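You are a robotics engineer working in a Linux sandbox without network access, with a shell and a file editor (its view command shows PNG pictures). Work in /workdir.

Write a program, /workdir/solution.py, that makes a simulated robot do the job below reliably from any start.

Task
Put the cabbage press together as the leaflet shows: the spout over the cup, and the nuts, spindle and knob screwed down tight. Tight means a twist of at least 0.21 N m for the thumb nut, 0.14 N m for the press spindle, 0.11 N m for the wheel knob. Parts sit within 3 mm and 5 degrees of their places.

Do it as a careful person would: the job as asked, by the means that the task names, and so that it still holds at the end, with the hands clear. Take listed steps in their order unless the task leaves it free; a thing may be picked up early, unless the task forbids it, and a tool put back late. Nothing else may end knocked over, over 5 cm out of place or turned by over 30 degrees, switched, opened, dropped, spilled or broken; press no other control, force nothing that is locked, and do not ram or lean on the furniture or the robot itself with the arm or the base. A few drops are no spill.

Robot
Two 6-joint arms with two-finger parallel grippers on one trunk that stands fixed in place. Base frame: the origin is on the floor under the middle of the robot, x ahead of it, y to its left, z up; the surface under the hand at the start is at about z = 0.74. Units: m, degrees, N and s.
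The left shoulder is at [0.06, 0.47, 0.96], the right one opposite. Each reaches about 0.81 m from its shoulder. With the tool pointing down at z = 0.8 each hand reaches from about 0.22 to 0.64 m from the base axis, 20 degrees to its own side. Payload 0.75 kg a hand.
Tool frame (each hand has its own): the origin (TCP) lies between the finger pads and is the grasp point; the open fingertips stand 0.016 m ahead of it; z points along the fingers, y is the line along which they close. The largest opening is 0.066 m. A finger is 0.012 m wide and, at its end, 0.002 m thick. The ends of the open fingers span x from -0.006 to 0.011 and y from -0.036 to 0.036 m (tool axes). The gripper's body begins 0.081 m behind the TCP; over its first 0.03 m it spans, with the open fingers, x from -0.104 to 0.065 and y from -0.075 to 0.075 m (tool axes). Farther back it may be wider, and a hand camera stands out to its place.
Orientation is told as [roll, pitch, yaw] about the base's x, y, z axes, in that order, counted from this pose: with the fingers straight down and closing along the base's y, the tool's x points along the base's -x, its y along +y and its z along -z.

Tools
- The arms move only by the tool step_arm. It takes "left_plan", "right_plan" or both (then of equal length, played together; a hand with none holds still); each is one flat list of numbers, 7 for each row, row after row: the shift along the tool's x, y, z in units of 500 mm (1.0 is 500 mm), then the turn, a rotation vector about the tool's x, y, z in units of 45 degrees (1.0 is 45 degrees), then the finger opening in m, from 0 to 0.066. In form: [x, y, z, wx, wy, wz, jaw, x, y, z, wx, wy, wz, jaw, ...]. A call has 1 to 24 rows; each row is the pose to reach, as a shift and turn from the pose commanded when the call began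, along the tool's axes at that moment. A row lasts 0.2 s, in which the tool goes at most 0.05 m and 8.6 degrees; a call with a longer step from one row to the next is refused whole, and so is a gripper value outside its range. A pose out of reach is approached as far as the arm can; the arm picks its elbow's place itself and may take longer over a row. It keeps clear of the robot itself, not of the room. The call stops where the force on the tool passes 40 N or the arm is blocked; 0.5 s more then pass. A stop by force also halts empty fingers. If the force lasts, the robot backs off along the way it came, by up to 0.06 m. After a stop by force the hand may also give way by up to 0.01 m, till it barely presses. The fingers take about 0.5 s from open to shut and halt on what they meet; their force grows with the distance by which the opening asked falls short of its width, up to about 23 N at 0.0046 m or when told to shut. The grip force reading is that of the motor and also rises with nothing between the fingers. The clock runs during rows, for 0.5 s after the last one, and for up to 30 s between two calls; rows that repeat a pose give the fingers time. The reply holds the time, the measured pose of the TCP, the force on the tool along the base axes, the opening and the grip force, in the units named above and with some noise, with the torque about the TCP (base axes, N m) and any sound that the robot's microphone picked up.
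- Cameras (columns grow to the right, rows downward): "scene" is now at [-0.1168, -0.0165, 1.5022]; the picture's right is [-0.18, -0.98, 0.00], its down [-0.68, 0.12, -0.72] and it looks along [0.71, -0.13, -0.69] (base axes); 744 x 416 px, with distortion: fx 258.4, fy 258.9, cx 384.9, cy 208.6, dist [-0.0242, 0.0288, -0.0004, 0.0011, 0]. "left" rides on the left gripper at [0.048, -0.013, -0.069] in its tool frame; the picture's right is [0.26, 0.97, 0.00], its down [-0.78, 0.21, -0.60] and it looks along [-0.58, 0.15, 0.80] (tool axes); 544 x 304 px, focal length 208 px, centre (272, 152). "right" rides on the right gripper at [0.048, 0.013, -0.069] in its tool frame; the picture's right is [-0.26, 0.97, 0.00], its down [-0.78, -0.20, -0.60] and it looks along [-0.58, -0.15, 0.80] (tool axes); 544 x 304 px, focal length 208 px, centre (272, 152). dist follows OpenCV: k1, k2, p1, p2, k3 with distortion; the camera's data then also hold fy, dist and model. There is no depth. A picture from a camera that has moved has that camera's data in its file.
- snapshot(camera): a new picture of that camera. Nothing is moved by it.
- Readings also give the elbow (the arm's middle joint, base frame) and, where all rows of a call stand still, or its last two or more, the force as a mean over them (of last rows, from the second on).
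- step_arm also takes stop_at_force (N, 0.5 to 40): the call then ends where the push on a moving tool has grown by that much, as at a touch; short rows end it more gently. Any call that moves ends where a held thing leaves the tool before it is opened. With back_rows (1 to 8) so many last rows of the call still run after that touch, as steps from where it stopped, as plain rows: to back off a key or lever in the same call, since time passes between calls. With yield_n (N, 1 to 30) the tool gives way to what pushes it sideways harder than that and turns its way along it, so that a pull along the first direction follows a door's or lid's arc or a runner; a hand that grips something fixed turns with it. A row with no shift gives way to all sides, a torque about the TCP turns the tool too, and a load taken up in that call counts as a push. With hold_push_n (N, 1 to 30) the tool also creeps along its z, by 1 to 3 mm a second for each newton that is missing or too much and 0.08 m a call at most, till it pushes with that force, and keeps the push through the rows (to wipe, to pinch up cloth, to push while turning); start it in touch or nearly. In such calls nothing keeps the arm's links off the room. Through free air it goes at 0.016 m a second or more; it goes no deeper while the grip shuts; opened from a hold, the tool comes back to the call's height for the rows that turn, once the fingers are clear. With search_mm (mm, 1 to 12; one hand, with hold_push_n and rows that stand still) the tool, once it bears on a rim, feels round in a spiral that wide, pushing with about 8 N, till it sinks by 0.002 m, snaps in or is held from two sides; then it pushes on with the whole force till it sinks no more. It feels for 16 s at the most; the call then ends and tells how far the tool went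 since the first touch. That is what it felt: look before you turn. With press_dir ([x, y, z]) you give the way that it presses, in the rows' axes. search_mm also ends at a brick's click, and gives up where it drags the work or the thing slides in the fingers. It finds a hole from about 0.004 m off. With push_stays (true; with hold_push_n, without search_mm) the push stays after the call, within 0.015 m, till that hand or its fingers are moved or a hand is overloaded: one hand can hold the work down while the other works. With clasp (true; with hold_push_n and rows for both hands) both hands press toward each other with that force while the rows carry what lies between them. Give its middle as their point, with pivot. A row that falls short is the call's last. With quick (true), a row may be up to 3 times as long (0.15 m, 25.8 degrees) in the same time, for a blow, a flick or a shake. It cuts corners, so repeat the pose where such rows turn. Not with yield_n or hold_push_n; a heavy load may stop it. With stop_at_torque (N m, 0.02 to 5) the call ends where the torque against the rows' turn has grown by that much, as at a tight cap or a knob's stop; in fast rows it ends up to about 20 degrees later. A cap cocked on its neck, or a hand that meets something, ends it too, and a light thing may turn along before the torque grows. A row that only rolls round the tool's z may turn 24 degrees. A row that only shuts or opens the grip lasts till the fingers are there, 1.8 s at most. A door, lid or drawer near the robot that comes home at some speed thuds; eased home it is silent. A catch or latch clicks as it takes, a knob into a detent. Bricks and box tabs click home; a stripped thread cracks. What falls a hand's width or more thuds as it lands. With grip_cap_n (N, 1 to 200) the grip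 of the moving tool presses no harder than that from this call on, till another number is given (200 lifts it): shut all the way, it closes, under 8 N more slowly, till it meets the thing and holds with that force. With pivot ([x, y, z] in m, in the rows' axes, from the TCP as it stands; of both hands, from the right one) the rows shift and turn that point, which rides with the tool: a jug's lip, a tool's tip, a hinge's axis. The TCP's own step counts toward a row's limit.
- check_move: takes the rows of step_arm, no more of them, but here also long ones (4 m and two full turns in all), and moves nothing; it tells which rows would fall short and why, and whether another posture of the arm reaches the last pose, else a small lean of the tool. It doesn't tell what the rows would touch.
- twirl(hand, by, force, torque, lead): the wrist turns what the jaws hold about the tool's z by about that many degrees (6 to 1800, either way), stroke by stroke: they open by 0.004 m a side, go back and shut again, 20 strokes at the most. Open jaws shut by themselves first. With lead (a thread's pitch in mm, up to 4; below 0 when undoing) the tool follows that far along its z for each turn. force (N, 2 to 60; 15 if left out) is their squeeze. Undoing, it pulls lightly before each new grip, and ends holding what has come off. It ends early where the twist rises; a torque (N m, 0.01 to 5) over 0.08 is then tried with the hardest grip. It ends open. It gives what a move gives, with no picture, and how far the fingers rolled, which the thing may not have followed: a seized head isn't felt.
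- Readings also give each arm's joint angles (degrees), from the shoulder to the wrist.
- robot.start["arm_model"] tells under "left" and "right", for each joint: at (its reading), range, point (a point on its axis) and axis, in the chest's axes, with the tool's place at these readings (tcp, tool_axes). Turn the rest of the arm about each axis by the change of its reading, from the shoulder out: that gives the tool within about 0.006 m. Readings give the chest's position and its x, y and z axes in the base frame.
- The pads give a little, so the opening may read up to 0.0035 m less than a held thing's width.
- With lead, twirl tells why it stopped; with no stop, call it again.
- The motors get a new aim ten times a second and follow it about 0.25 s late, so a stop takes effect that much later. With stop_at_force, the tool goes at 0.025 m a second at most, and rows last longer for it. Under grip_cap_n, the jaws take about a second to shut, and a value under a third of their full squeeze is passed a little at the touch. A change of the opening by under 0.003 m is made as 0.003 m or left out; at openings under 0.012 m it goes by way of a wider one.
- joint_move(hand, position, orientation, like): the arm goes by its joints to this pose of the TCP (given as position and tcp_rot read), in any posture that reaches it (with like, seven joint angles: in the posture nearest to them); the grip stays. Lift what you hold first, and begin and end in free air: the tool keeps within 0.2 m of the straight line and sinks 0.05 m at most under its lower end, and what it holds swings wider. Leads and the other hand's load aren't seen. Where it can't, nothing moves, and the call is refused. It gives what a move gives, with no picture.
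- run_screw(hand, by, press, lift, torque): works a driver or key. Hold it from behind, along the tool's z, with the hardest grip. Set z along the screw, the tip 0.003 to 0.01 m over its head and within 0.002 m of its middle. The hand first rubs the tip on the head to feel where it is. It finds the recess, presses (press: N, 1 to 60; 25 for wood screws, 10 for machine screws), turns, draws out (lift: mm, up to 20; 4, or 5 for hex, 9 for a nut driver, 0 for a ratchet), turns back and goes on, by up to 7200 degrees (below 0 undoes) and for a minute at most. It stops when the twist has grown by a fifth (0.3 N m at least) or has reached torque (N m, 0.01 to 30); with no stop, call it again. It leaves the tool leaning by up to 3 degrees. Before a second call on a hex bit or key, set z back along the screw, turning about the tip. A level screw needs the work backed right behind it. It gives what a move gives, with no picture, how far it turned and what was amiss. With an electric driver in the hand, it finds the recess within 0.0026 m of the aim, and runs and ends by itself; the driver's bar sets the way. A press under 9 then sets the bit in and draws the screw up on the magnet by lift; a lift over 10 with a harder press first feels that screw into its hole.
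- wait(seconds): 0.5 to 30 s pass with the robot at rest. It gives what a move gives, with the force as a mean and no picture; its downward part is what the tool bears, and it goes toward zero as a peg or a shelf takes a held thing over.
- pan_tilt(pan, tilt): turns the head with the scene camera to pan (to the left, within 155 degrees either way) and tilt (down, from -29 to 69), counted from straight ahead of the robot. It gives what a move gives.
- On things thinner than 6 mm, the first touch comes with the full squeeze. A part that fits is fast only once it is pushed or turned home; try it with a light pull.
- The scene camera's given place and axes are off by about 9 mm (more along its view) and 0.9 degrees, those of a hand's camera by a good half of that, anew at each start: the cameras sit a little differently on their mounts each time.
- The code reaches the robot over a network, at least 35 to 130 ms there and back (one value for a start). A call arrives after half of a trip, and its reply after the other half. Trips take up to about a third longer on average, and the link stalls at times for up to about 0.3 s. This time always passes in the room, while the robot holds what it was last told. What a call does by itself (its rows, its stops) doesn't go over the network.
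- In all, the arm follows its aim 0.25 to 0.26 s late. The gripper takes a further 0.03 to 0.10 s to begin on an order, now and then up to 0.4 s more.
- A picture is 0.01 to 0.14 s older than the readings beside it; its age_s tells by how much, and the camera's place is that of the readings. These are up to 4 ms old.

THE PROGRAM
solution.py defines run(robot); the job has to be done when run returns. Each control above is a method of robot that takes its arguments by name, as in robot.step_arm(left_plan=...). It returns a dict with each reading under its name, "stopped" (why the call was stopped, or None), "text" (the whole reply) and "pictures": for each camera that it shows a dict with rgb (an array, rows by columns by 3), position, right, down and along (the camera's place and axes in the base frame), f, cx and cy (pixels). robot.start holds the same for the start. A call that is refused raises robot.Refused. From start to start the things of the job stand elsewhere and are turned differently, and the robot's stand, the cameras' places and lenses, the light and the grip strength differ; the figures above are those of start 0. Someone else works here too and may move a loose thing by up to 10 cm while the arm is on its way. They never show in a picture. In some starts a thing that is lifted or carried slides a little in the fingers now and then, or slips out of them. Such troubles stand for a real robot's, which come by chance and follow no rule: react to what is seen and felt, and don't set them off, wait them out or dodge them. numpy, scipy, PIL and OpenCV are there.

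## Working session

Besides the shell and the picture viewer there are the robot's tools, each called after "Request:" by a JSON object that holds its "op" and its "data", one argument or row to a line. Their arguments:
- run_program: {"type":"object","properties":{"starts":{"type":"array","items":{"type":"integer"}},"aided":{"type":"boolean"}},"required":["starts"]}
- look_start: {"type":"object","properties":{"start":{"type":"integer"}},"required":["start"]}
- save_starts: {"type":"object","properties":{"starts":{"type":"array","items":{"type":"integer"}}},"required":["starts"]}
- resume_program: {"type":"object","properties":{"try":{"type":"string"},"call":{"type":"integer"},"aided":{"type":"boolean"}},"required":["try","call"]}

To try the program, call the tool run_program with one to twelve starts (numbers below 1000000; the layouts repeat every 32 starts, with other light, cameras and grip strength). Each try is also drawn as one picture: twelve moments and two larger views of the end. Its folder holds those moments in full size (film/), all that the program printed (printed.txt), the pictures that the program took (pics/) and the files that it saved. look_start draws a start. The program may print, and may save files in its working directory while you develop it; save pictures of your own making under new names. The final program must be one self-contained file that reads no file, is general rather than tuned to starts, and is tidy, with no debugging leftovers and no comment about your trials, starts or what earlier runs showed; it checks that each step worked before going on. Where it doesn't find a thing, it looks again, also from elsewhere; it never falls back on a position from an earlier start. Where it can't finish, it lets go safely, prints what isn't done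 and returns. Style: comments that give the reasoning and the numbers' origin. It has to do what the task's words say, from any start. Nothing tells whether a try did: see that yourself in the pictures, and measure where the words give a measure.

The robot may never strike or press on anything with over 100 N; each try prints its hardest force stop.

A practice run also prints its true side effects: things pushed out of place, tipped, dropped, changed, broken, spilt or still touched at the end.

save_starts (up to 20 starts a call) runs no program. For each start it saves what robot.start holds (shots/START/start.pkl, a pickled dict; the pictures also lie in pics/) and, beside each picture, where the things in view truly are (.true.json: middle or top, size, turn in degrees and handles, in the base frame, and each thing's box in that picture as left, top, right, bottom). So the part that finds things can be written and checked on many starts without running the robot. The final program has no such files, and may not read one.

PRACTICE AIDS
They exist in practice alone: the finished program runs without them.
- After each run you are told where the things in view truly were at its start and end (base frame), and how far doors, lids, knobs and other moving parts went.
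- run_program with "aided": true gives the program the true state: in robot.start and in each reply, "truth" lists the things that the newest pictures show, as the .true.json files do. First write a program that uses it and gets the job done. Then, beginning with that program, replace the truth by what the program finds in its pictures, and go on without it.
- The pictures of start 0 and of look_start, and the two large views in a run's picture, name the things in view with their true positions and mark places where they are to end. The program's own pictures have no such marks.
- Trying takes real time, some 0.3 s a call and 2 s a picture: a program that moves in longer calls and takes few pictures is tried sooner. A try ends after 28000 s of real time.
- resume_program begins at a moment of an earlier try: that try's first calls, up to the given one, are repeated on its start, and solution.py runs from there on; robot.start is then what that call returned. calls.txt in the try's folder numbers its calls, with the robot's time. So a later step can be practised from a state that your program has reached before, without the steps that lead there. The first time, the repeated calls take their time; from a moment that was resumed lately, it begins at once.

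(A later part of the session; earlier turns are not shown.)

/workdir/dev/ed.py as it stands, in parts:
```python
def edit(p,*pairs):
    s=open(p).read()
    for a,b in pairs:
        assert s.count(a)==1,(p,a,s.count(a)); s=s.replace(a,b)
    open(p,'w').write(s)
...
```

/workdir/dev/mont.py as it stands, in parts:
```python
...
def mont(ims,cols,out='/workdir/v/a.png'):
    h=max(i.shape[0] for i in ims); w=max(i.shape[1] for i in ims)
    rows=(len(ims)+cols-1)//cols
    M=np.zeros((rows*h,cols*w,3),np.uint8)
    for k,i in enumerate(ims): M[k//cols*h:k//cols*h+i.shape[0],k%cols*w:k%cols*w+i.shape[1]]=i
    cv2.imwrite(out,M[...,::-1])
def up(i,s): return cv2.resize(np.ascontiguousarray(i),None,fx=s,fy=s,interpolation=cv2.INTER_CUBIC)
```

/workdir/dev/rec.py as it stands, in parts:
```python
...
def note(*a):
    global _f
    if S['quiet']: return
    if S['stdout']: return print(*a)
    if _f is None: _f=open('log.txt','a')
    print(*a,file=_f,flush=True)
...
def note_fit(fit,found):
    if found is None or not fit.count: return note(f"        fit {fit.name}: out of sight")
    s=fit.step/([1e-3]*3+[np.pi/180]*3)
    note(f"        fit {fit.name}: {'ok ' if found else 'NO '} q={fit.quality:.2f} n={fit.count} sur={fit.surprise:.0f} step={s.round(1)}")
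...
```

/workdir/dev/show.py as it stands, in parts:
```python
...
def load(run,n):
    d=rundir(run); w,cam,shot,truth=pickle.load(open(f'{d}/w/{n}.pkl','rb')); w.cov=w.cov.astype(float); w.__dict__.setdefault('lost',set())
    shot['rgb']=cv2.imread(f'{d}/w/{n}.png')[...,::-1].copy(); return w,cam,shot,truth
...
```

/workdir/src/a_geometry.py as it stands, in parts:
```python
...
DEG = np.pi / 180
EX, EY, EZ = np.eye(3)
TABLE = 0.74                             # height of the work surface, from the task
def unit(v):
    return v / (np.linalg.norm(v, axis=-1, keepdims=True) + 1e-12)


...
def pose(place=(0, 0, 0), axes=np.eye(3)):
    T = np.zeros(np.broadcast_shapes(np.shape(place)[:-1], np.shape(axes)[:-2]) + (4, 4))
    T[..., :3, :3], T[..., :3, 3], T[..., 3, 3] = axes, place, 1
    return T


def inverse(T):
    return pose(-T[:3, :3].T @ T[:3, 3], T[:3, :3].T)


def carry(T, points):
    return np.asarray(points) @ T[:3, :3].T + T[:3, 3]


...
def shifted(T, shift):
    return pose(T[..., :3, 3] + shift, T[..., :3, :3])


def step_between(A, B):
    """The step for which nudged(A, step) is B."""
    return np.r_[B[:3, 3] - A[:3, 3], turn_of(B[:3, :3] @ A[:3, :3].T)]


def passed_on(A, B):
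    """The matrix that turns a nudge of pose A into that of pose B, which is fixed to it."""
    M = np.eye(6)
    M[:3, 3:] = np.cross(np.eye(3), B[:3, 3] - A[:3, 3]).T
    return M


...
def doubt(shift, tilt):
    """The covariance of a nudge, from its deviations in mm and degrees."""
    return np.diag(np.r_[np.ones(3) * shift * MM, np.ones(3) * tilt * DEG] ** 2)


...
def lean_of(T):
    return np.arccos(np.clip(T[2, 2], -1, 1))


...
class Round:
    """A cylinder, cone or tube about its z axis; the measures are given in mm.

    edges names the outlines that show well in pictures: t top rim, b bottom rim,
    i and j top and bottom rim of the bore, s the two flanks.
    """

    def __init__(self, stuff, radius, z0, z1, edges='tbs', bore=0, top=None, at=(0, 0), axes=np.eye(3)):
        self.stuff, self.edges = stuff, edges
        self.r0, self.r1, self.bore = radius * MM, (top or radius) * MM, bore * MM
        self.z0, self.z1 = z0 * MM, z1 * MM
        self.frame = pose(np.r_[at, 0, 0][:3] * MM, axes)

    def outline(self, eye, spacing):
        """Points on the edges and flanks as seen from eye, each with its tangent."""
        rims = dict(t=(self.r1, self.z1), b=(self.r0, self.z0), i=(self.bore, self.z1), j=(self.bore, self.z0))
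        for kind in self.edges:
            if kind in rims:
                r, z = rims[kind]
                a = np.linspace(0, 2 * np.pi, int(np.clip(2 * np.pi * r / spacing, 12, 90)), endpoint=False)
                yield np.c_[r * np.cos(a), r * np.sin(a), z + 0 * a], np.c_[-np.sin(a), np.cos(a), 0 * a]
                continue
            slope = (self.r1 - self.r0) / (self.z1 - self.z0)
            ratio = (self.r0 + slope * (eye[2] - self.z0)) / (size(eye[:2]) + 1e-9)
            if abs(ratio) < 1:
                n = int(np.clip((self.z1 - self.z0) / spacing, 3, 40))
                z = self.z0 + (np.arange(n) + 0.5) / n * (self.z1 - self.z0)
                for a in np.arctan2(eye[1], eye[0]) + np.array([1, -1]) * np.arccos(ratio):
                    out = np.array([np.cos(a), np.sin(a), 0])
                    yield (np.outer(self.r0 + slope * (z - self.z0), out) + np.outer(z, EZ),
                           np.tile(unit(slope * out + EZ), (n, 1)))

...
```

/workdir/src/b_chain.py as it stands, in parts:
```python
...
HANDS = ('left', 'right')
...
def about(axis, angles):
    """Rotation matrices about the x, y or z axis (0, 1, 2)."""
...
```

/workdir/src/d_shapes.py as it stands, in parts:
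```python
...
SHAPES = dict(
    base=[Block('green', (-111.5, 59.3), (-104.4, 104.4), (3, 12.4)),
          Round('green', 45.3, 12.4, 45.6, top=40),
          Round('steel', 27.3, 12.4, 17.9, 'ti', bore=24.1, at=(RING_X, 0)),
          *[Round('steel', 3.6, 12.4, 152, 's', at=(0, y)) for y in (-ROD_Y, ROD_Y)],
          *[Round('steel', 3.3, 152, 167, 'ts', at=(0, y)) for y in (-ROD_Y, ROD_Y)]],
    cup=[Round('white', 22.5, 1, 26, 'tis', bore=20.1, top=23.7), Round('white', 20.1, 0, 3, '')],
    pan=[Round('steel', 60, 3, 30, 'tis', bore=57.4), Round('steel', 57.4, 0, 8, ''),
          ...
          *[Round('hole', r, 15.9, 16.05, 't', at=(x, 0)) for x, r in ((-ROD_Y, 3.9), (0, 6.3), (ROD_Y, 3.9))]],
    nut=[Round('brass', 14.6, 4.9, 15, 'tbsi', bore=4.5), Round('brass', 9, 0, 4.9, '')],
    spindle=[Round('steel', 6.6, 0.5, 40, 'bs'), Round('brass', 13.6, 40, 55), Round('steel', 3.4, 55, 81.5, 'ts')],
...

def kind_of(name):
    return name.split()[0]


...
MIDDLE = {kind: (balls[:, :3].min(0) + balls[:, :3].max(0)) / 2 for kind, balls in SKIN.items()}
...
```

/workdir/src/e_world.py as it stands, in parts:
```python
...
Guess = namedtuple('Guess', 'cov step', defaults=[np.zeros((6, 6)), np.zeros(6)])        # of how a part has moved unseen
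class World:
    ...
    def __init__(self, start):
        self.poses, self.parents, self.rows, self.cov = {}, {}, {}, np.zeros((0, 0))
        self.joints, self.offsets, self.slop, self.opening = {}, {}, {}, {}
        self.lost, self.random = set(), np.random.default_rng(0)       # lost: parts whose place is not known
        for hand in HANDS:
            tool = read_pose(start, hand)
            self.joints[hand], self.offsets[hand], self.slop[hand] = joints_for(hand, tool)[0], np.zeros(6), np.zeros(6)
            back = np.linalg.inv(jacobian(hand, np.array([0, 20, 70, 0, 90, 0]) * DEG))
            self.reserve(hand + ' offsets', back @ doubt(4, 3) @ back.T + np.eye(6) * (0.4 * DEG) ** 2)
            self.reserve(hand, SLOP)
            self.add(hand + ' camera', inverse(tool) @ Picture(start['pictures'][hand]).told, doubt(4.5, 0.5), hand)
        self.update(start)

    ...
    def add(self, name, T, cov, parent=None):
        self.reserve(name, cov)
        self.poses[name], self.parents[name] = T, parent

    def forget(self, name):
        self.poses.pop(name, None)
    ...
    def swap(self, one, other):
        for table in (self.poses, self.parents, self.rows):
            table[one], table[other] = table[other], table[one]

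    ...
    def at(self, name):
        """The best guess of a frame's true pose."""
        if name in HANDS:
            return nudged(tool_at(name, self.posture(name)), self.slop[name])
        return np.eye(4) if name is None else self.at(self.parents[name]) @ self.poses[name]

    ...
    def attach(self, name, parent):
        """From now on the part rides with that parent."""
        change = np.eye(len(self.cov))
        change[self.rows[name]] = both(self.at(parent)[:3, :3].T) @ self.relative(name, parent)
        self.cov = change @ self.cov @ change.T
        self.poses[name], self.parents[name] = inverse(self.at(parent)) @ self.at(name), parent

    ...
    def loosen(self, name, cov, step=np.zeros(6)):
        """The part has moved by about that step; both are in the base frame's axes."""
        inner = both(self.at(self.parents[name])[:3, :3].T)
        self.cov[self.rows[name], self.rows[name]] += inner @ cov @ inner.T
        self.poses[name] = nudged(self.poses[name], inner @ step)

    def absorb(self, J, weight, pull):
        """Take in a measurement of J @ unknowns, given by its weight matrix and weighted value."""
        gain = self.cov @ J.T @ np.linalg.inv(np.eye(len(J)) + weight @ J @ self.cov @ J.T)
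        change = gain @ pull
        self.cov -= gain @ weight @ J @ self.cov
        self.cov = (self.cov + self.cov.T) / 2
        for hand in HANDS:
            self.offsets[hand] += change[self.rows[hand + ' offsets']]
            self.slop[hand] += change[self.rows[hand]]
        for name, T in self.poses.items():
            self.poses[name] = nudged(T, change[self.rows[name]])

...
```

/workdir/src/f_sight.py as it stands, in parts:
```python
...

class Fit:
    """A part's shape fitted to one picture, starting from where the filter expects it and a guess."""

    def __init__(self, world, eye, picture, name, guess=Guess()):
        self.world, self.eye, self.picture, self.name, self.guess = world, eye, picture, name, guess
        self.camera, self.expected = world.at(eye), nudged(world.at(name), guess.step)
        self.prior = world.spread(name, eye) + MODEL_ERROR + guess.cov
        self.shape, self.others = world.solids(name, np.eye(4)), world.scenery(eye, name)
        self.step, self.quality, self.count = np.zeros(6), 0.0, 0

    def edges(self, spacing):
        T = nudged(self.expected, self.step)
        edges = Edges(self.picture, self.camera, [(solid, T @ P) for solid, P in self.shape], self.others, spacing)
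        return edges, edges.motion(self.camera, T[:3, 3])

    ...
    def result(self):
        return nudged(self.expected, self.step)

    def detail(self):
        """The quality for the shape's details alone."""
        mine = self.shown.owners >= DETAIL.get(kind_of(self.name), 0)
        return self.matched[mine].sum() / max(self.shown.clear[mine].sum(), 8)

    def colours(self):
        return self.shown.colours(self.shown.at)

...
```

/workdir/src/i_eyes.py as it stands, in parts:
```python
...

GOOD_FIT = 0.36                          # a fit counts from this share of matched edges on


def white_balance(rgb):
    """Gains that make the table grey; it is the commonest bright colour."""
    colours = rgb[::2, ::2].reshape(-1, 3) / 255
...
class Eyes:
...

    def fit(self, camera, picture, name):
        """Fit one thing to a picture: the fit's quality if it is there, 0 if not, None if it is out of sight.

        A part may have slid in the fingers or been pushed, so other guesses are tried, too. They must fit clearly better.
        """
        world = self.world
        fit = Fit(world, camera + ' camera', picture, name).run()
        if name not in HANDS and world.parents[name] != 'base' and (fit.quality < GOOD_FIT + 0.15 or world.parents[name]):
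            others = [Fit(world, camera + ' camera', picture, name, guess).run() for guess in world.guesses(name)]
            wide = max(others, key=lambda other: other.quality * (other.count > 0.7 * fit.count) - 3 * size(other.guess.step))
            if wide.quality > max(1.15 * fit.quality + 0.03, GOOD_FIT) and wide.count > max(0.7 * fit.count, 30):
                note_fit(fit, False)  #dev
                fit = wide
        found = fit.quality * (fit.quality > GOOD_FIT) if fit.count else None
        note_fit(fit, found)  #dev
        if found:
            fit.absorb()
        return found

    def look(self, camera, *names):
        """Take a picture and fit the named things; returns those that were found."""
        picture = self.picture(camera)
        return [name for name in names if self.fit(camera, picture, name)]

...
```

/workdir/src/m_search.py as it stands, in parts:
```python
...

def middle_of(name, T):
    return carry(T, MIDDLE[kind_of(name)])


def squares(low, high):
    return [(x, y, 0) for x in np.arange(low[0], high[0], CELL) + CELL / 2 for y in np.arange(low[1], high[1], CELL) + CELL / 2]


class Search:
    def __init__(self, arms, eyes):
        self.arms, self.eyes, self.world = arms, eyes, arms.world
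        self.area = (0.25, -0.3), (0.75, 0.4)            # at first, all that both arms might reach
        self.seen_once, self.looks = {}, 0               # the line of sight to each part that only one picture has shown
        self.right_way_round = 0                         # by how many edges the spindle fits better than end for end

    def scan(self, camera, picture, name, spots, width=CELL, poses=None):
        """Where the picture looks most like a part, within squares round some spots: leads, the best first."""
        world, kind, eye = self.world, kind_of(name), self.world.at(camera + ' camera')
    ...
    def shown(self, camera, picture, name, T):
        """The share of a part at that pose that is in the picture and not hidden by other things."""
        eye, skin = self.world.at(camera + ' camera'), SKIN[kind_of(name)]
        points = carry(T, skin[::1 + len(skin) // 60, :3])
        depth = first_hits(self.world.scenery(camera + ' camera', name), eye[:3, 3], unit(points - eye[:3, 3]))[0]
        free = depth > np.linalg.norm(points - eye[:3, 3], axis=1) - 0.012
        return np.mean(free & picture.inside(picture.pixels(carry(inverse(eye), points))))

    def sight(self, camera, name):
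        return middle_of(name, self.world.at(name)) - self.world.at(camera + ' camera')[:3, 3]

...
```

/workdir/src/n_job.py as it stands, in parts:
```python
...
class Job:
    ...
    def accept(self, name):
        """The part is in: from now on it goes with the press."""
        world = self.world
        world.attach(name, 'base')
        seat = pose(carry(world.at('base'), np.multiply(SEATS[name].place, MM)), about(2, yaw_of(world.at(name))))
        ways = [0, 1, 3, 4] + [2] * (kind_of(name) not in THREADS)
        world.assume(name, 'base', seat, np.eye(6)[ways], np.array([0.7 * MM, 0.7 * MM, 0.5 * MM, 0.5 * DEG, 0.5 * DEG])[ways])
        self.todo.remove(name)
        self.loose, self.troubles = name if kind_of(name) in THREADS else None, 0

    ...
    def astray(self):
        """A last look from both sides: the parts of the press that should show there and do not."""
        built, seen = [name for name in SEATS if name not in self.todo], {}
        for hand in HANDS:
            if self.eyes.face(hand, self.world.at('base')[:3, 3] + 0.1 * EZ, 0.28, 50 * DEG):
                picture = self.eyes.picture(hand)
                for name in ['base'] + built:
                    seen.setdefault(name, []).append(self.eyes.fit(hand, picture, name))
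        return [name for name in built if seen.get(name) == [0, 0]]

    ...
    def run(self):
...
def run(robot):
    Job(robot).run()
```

```bash
cd /workdir; sed -n 1927,2060p runs/057_start177/log.txt | grep -E "picture|prove|REFUT|ACTION|TRUTH thumb|fit nut right" | awk '/picture/{printf "\n%s %s", $1,$3; next} {printf " | %s", $0}' | sed 's/  */ /g' | cut -c1-330 | head -20
```

```text
 | TRUTH thumb nut [0.456, -0.001, 0.898] yaw -170.0 tilt 0 [0.891, 0.906] | TRUTH thumb nut [0.378, -0.244, 0.747] yaw 13.0 tilt 0 [0.74, 0.755] 
#565 scene
#567 left | prove nut right: q=0.27 d=0.27 c=0.20 n=48 [0.603 0.552 0.745] 0 | prove nut right: q=0.29 d=0.29 c=0.31 n=45 [0.589 0.545 0.746] 0
#569 left | prove nut right: q=0.30 d=0.30 c=0.16 n=47 [0.587 0.578 0.746] 0 | prove nut right: q=0.25 d=0.25 c=0.19 n=50 [0.581 0.547 0.745] 0
#571 right | prove nut right: q=0.86 d=0.86 c=0.53 n=47 [ 0.398 -0.207 0.745] 0
#573 right | fit nut right: NO q=0.34 n=48 sur=0 step=[-0.1 0. -0. -0. -0. -0. ] | fit nut right: ok q=0.46 n=47 sur=0 step=[-1.7 1. -0. -0. -0. -0. ] | ACTION put nut right ('right', np.float64(0.9), array([ 0.455, -0.172, 0.898]), 'tilt', 20) t 899.4
#575 right | fit nut right: NO q=0.22 n=91 sur=0 step=[ 0.5 -0.2 -0.2 -0. -0. -0. ] | fit nut right: ok q=0.75 n=93 sur=3 step=[ 2.8 -2.4 -1.2 -0.3 0. -0.2]
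#577 right | fit nut right: ok q=0.68 n=105 sur=2 step=[-0.2 0.1 -0.6 -0.2 -0. 0.1]
#579 right | fit nut right: ok q=0.68 n=118 sur=6 step=[ 0.1 -0.4 -0.8 0. 0.1 -0.1]
#582 right | fit nut right: ok q=0.62 n=102 sur=2 step=[-0.9 0.3 0.4 -1.6 -0.2 0.1]
```

```bash
cd /workdir; python3 - <<'E'
import sys; sys.path[:0]=['/workdir/dev','/workdir/src']
from show import *
ims=[]
for r,n in [('057_start179',262),('057_start179',264),('057_start179',267),('057_start179',304),('057_start177',571),('057_start177',575)]:
    w,cam,shot,t=load(r,n); im=shot['rgb']
    if cam=='scene': im=up(im[100:300,250:608],1.52)[:304,:544]
    ims.append(up(im,1.5)); print(n,[(x['name'],x['centre'],x['yaw'],x['tilt'],x['foot_top_z']) for x in t or [] if x['name'] in(('column sleeve',) if '179' in r else ('thumb nut',))])
mont(ims,2)
E
```

```text
262 [('column sleeve', [0.614, -0.05, 0.812], -75.0, 0, [0.752, 0.873]), ('column sleeve', [0.539, -0.141, 0.76], -74.0, 80, [0.737, 0.782])]
264 [('column sleeve', [0.614, -0.05, 0.812], -75.0, 0, [0.752, 0.873]), ('column sleeve', [0.539, -0.141, 0.76], -74.0, 80, [0.737, 0.782])]
267 [('column sleeve', [0.614, -0.05, 0.812], -75.0, 0, [0.752, 0.873]), ('column sleeve', [0.539, -0.141, 0.76], -74.0, 80, [0.737, 0.782])]
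304 [('column sleeve', [0.614, -0.05, 0.812], -75.0, 0, [0.752, 0.873]), ('column sleeve', [0.539, -0.141, 0.76], -74.0, 80, [0.737, 0.782])]
571 [('thumb nut', [0.456, -0.001, 0.898], -170.0, 0, [0.891, 0.906]), ('thumb nut', [0.394, -0.205, 0.747], -57.0, 180, [0.74, 0.755])]
575 [('thumb nut', [0.456, -0.001, 0.898], -170.0, 0, [0.891, 0.906]), ('thumb nut', [0.394, -0.205, 0.747], -57.0, 180, [0.74, 0.755])]
```

View /workdir/v/a.png

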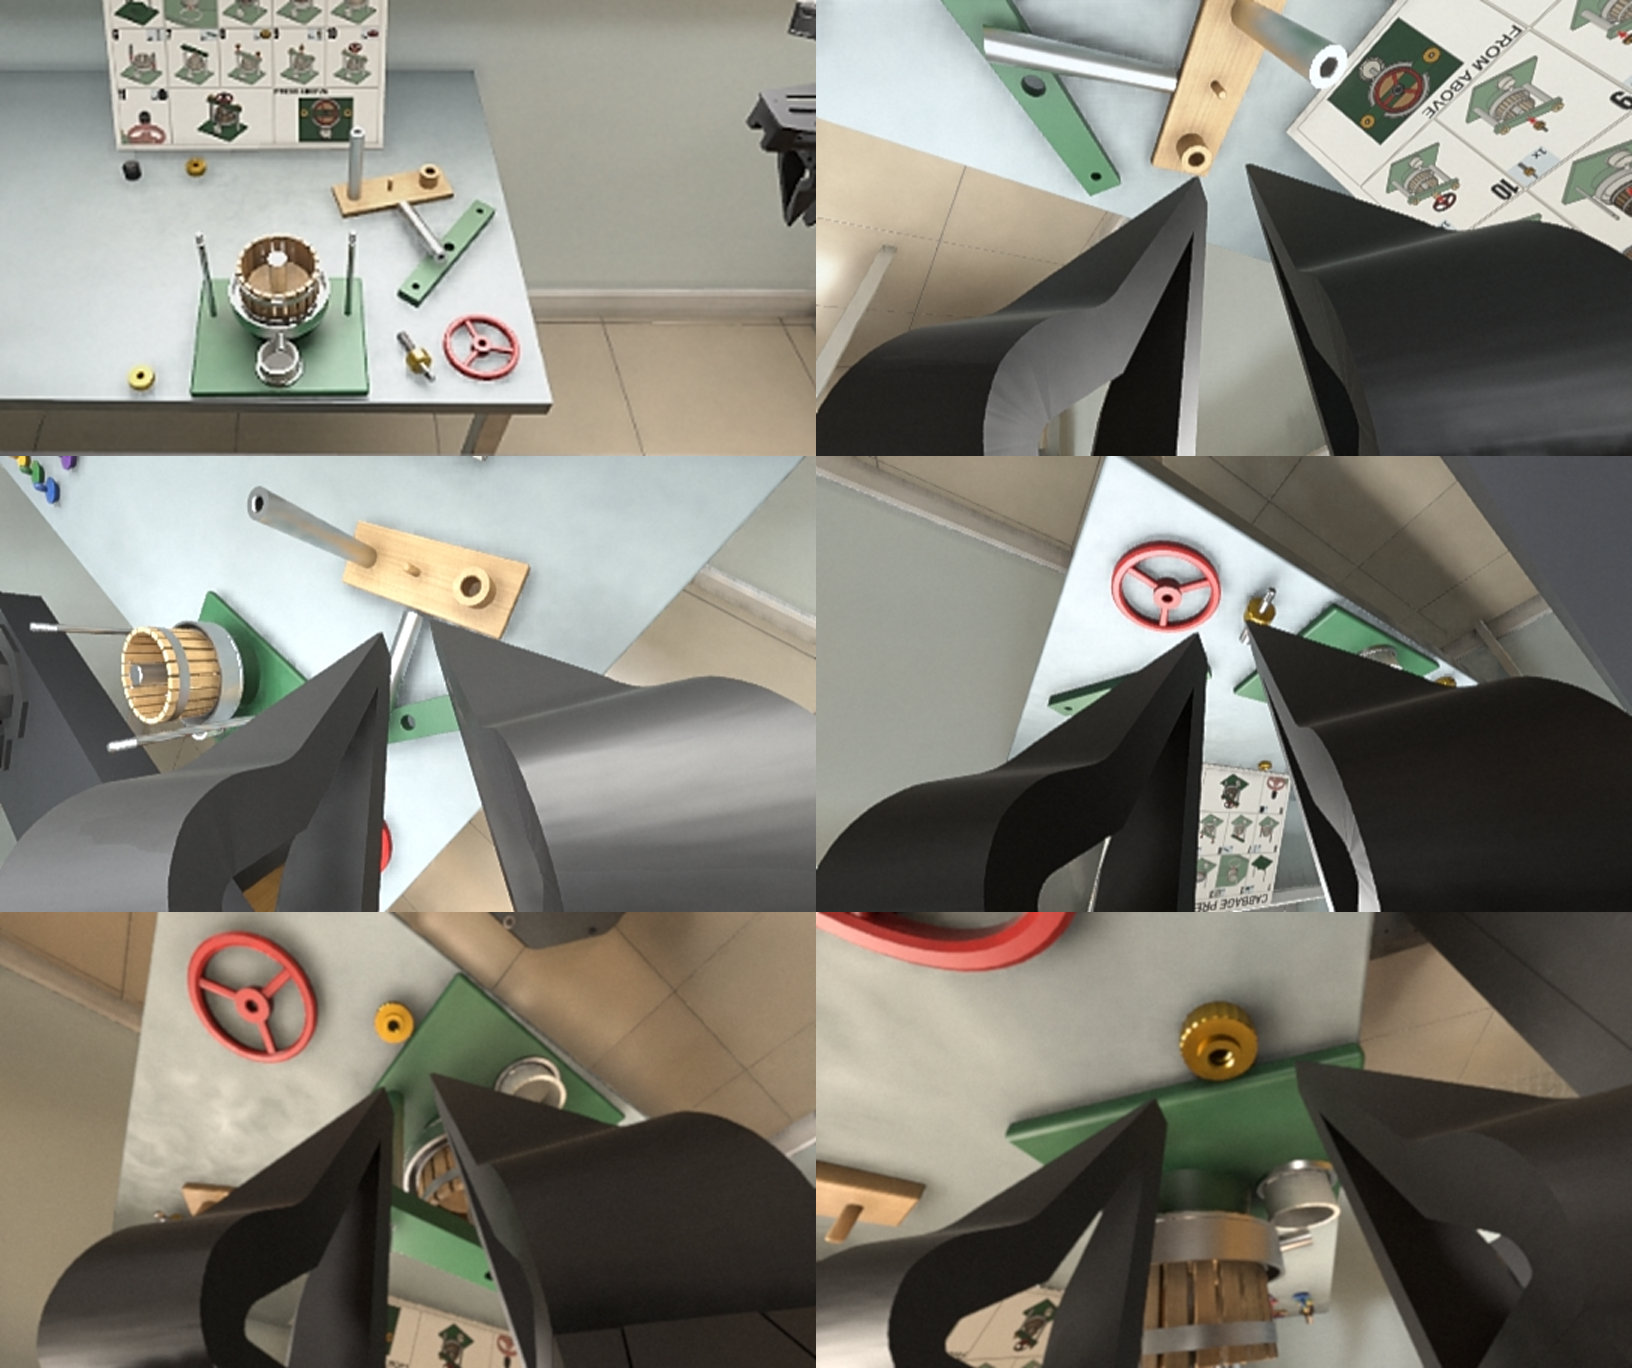

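```bash
cd /workdir; cat dev/ed.py; cat > /tmp/e1.py <<'E'
import sys; sys.path[:0]=['/workdir/dev']
from ed import *
import os; os.chdir('/workdir/src')
# ---- shapes
edit('a_geometry.py',
("""    edges names the outlines that show well in pictures: t top rim, b bottom rim,
    i and j top and bottom rim of the bore, s the two flanks.""",
"""    edges names the outlines that show well in pictures: t top rim, b bottom rim, u the same unless
    it is seen from above, i and j top and bottom rim of the bore, s the two flanks."""),
("""        for kind in self.edges:
            if kind in rims:
                r, z""","""        for kind in self.edges.replace('u', 'b' * int(unit(eye)[2] < 0.35)):
            if kind in rims:
                r, z"""))
edit('d_shapes.py',
("Round('white', 22.5, 1, 26, 'tis', bore=20.1, top=23.7), Round('white', 20.1, 0, 3, '')","Round('white', 22.5, 0.5, 26, 'tisu', bore=20.1, top=23.7), Round('white', 20.1, 0, 3, '')"),
("Round('brass', 9, 0, 4.9, '')","Round('brass', 9, 0, 4.9, 'ujs', bore=4.5)"),
("""

def kind_of(name):""","""ON_SIDE = dict(spindle=83, sleeve=90, nut=90, knob=90, cup=87)           # the lean in degrees at which these can lie
SQUAT = ('nut', 'knob', 'cup')           # these may also come to rest upside down


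def kind_of(name):"""))
open('d_shapes.py','a').write('''

def middle_of(name, T):
    return carry(T, MIDDLE[kind_of(name)])


def lying(kind, lean, yaw=0):
    """The pose of a round part that rests on the table at that lean and yaw, in degrees, with its middle over the origin."""
    axes = about(2, yaw * DEG) @ about(1, lean * DEG)
    lowest = min(z * axes[2, 2] - r * abs(axes[2, 0]) for s in SHAPES[kind] for z, r in ((s.z0, s.r0), (s.z1, s.r1)))
    return pose((TABLE - lowest) * EZ - axes @ MIDDLE[kind] * [1, 1, 0], axes)


def end_for_end(T, height):
    """A part's pose turned over about the point of its axis at that height."""
    return T @ pose(2 * height * EZ, about(0, np.pi))
''')
# ---- world
edit('e_world.py',
("""# lost: parts whose place is not known
""","""# lost: parts whose place is not known
        self.rivals = {}                 # other ways in which a part may lie: (pose in its frame, by how many edges that fits better)
"""),
("""        self.poses[name], self.parents[name] = T, parent

    def forget""","""        self.poses[name], self.parents[name], self.rivals[name] = T, parent, []

    def forget"""),
("for table in (self.poses, self.parents, self.rows):","for table in (self.poses, self.parents, self.rows, self.rivals):"),
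("self.poses[name], self.parents[name] = inverse(self.at(parent)) @ self.at(name), parent","self.poses[name], self.parents[name], self.rivals[name] = inverse(self.at(parent)) @ self.at(name), parent, []"),
("""    def absorb(self, J, weight, pull):""",'''    def recast(self, name, T):
        """Take a loose part to lie at pose T instead; its rivals stay where they are."""
        before = self.at(name)
        self.loosen(name, doubt(1.5, 2), step_between(before, T))
        self.rivals[name] = [(inverse(T) @ before @ S, lead) for S, lead in self.rivals[name]]

    def suspect(self, name):
        """A part that has fallen or may have rolled looks much the same in other poses: note them as its rivals."""
        T, kind, ways = self.at(name), kind_of(name), []
        if kind == 'spindle' and lean_of(T) > 20 * DEG:
            ways = [end_for_end(T, (SHAPES[kind][1].z0 + SHAPES[kind][1].z1) / 2)]       # about its collar
        elif kind in SQUAT:
            shift = middle_of(name, T) - middle_of(name, lying(kind, lean_of(T) / DEG))
            ways = [lying(kind, 0), lying(kind, 180)] + [lying(kind, ON_SIDE[kind], yaw) for yaw in range(0, 360, 30)]
            ways = [shifted(way, shift) for way in ways if way[:3, 2] @ T[:3, 2] < np.cos(20 * DEG)]
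        self.rivals[name] = [(inverse(T) @ way, 0.0) for way in ways]

    def absorb(self, J, weight, pull):'''))
# ---- fit
edit('f_sight.py',
("""    def colours(self):""",'''    def crosswise(self):
        """The quality in the direction in which it is worst; a long part's flanks match any straight band, but not its ends."""
        facing = (self.shown.normal @ about(2, np.arange(0, 180, 15) * DEG)[:, :2, 0].T) ** 4
        return np.min(self.matched @ facing / np.maximum(self.shown.clear @ facing, 5))

    def worth(self):
        """How well the fit tells the part from what only looks like it."""
        return min(self.quality, 0.2 + self.detail(), 0.25 + self.crosswise()) if self.count else 0

    def evidence(self):
        """The matched edges, less those that would have matched by chance."""
        return self.matched.sum() - 0.35 * self.shown.clear.sum() if self.count else 0

    def colours(self):'''))
# ---- eyes
edit('i_eyes.py',
("""    def fit(self, camera, picture, name):""",'''    def weigh(self, camera, picture, name):
        """Fit a part's rivals, too, and go over to the pose that the pictures so far favour."""
        world, T = self.world, self.world.at(name)
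        ways, fits = [(np.eye(4), 0.0)] + world.rivals[name], []
        for way in (T @ S for S, _ in ways):
            swing = passed_on(pose(middle_of(name, way)), way)
            slack = doubt(np.array([2.5, 2.5, 1]), np.array([5, 5, 5] if name == 'spindle' else [1, 1, 8]))
            fits.append(Fit(world, camera + ' camera', picture, name, Guess(swing @ slack @ swing.T, step_between(T, way))).run())
        if all(fit.count for fit in fits):
            scores = np.array([lead + fit.evidence() for (_, lead), fit in zip(ways, fits)])
            best = scores.argmax()
            note('        WAYS', name, [(round(lean_of(f.result()) / DEG), round(float(f.quality), 2), round(float(s - scores[best]))) for f, s in zip(fits, scores)], 'SWITCH' * int(best > 0))  #dev
            world.rivals[name] = [(ways[k][0], scores[k] - scores[best]) for k in np.argsort(-scores)[1:] if scores[k] > scores[best] - 30]
            if best:
                world.recast(name, fits[best].result())

    def fit(self, camera, picture, name):'''),
("""        world = self.world
        fit = Fit(world, camera + ' camera', picture, name).run()
""","""        world = self.world
        if world.rivals.get(name) and camera in HANDS:
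            self.weigh(camera, picture, name)
        fit = Fit(world, camera + ' camera', picture, name).run()
"""),
("""        found = fit.quality * (fit.quality > GOOD_FIT) if fit.count else None
        note_fit(fit, found)  #dev
        if found:
            fit.absorb()
        return found
""","""        note_fit(fit, fit.quality > GOOD_FIT)  #dev
        if fit.quality > GOOD_FIT:
            fit.absorb()
        return fit
"""),
("""Fit one thing to a picture: the fit's quality if it is there, 0 if not, None if it is out of sight.""","Fit one thing to a picture, and take the fit in if it is good. Its count is 0 if the thing is out of sight."),
("if self.fit(camera, picture, name)]","if self.fit(camera, picture, name).quality > GOOD_FIT]"))
edit('n_job.py',
("seen.setdefault(name, []).append(self.eyes.fit(hand, picture, name))","missed[name] += self.eyes.fit(hand, picture, name).fails()"),
("built, seen = [name for name in SEATS if name not in self.todo], {}","missed = {name: 0 for name in ['base', *SEATS] if name not in self.todo}"),
("for name in ['base'] + built:","for name in missed:"),
("return [name for name in built if seen.get(name) == [0, 0]]","return [name for name in missed if missed[name] == 2]"))
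edit('i_eyes.py',("GOOD_FIT = 0.36                          # a fit counts from this share of matched edges on\n\n\n","\n"),
("""        note_fit(fit, fit.quality > GOOD_FIT)  #dev
        if fit.quality > GOOD_FIT:""","""        note_fit(fit, fit.holds())  #dev
        if fit.holds():"""),("name).quality > GOOD_FIT]","name).holds()]"))
edit('f_sight.py',("""

class Fit:""","""
GOOD_FIT = 0.36                          # a fit counts from this share of matched edges on


class Fit:"""),
("""    def detail(self):""",'''    def holds(self):
        return self.quality > GOOD_FIT

    def fails(self):
        """Whether the part should show, and does not."""
        return self.count > 0 and not self.holds()

    def detail(self):'''))
E
python3 /tmp/e1.py; sed -n 1,12p src/i_eyes.py; cat src/b_chain.py | sed -n 1,40p
```

```text
def edit(p,*pairs):
    s=open(p).read()
    for a,b in pairs:
        assert s.count(a)==1,(p,a,s.count(a)); s=s.replace(a,b)
    open(p,'w').write(s)
def between(p,a,b,new):
    s=open(p).read(); i=s.index(a); j=s.index(b,i) if b else len(s); open(p,'w').write(s[:i]+new+s[j:])
from h_arms import *

# ----------------------------------------------------------------------------
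# Looking.
# ----------------------------------------------------------------------------


def white_balance(rgb):
    """Gains that make the table grey; it is the commonest bright colour."""
    colours = rgb[::2, ::2].reshape(-1, 3) / 255
    light = colours.mean(1)
    bright = colours[(light > np.percentile(light, 55)) & (light < 0.96)]
from a_geometry import *

# ----------------------------------------------------------------------------
# The arms' kinematics, as robot.start["arm_model"] gives them. Joints, in radians:
# waist, shoulder, elbow, forearm roll, wrist pitch, wrist roll. All functions take
# one posture or an array of them.
# ----------------------------------------------------------------------------

HANDS = ('left', 'right')
OTHER = dict(left='right', right='left')
SHOULDER = dict(left=np.array([0.06, 0.47, 0.96]), right=np.array([0.06, -0.47, 0.96]))
UPPER_ARM, FOREARM, HAND = np.array([0.0595, 0, 0.3]), 0.3, 0.1997
REACH = size(UPPER_ARM) + FOREARM                                  # shoulder to wrist, stretched
# Inside the joints' ranges by more than their offsets; the wrist stays bent one way, so it never flips.
JOINT_LOW = np.array([-120, -60, 0, -85, 17, -166]) * DEG
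JOINT_HIGH = np.array([120, 67, 150, 85, 120, 166]) * DEG
FINGERS_DOWN = np.diag([-1.0, 1.0, -1.0])


def about(axis, angles):
    """Rotation matrices about the x, y or z axis (0, 1, 2)."""
    c, s = np.cos(angles), np.sin(angles)
    i, j = (axis + 1) % 3, (axis + 2) % 3
    R = np.zeros(np.shape(angles) + (3, 3))
    R[..., axis, axis], R[..., i, i], R[..., j, j], R[..., j, i], R[..., i, j] = 1, c, c, s, -s
    return R


def aimed(heading, tilt, roll=0.0):
    """Tool axes with the fingers tilted from straight down toward a heading."""
    return about(2, heading) @ about(1, -np.asarray(tilt)) @ FINGERS_DOWN @ about(2, roll)


def heading_to(hand, point):
    way = point - SHOULDER[hand]
    return np.arctan2(way[..., 1], way[..., 0])


def range_to(hand, point):
    return np.linalg.norm(point[..., :2] - SHOULDER[hand][:2], axis=-1)
```

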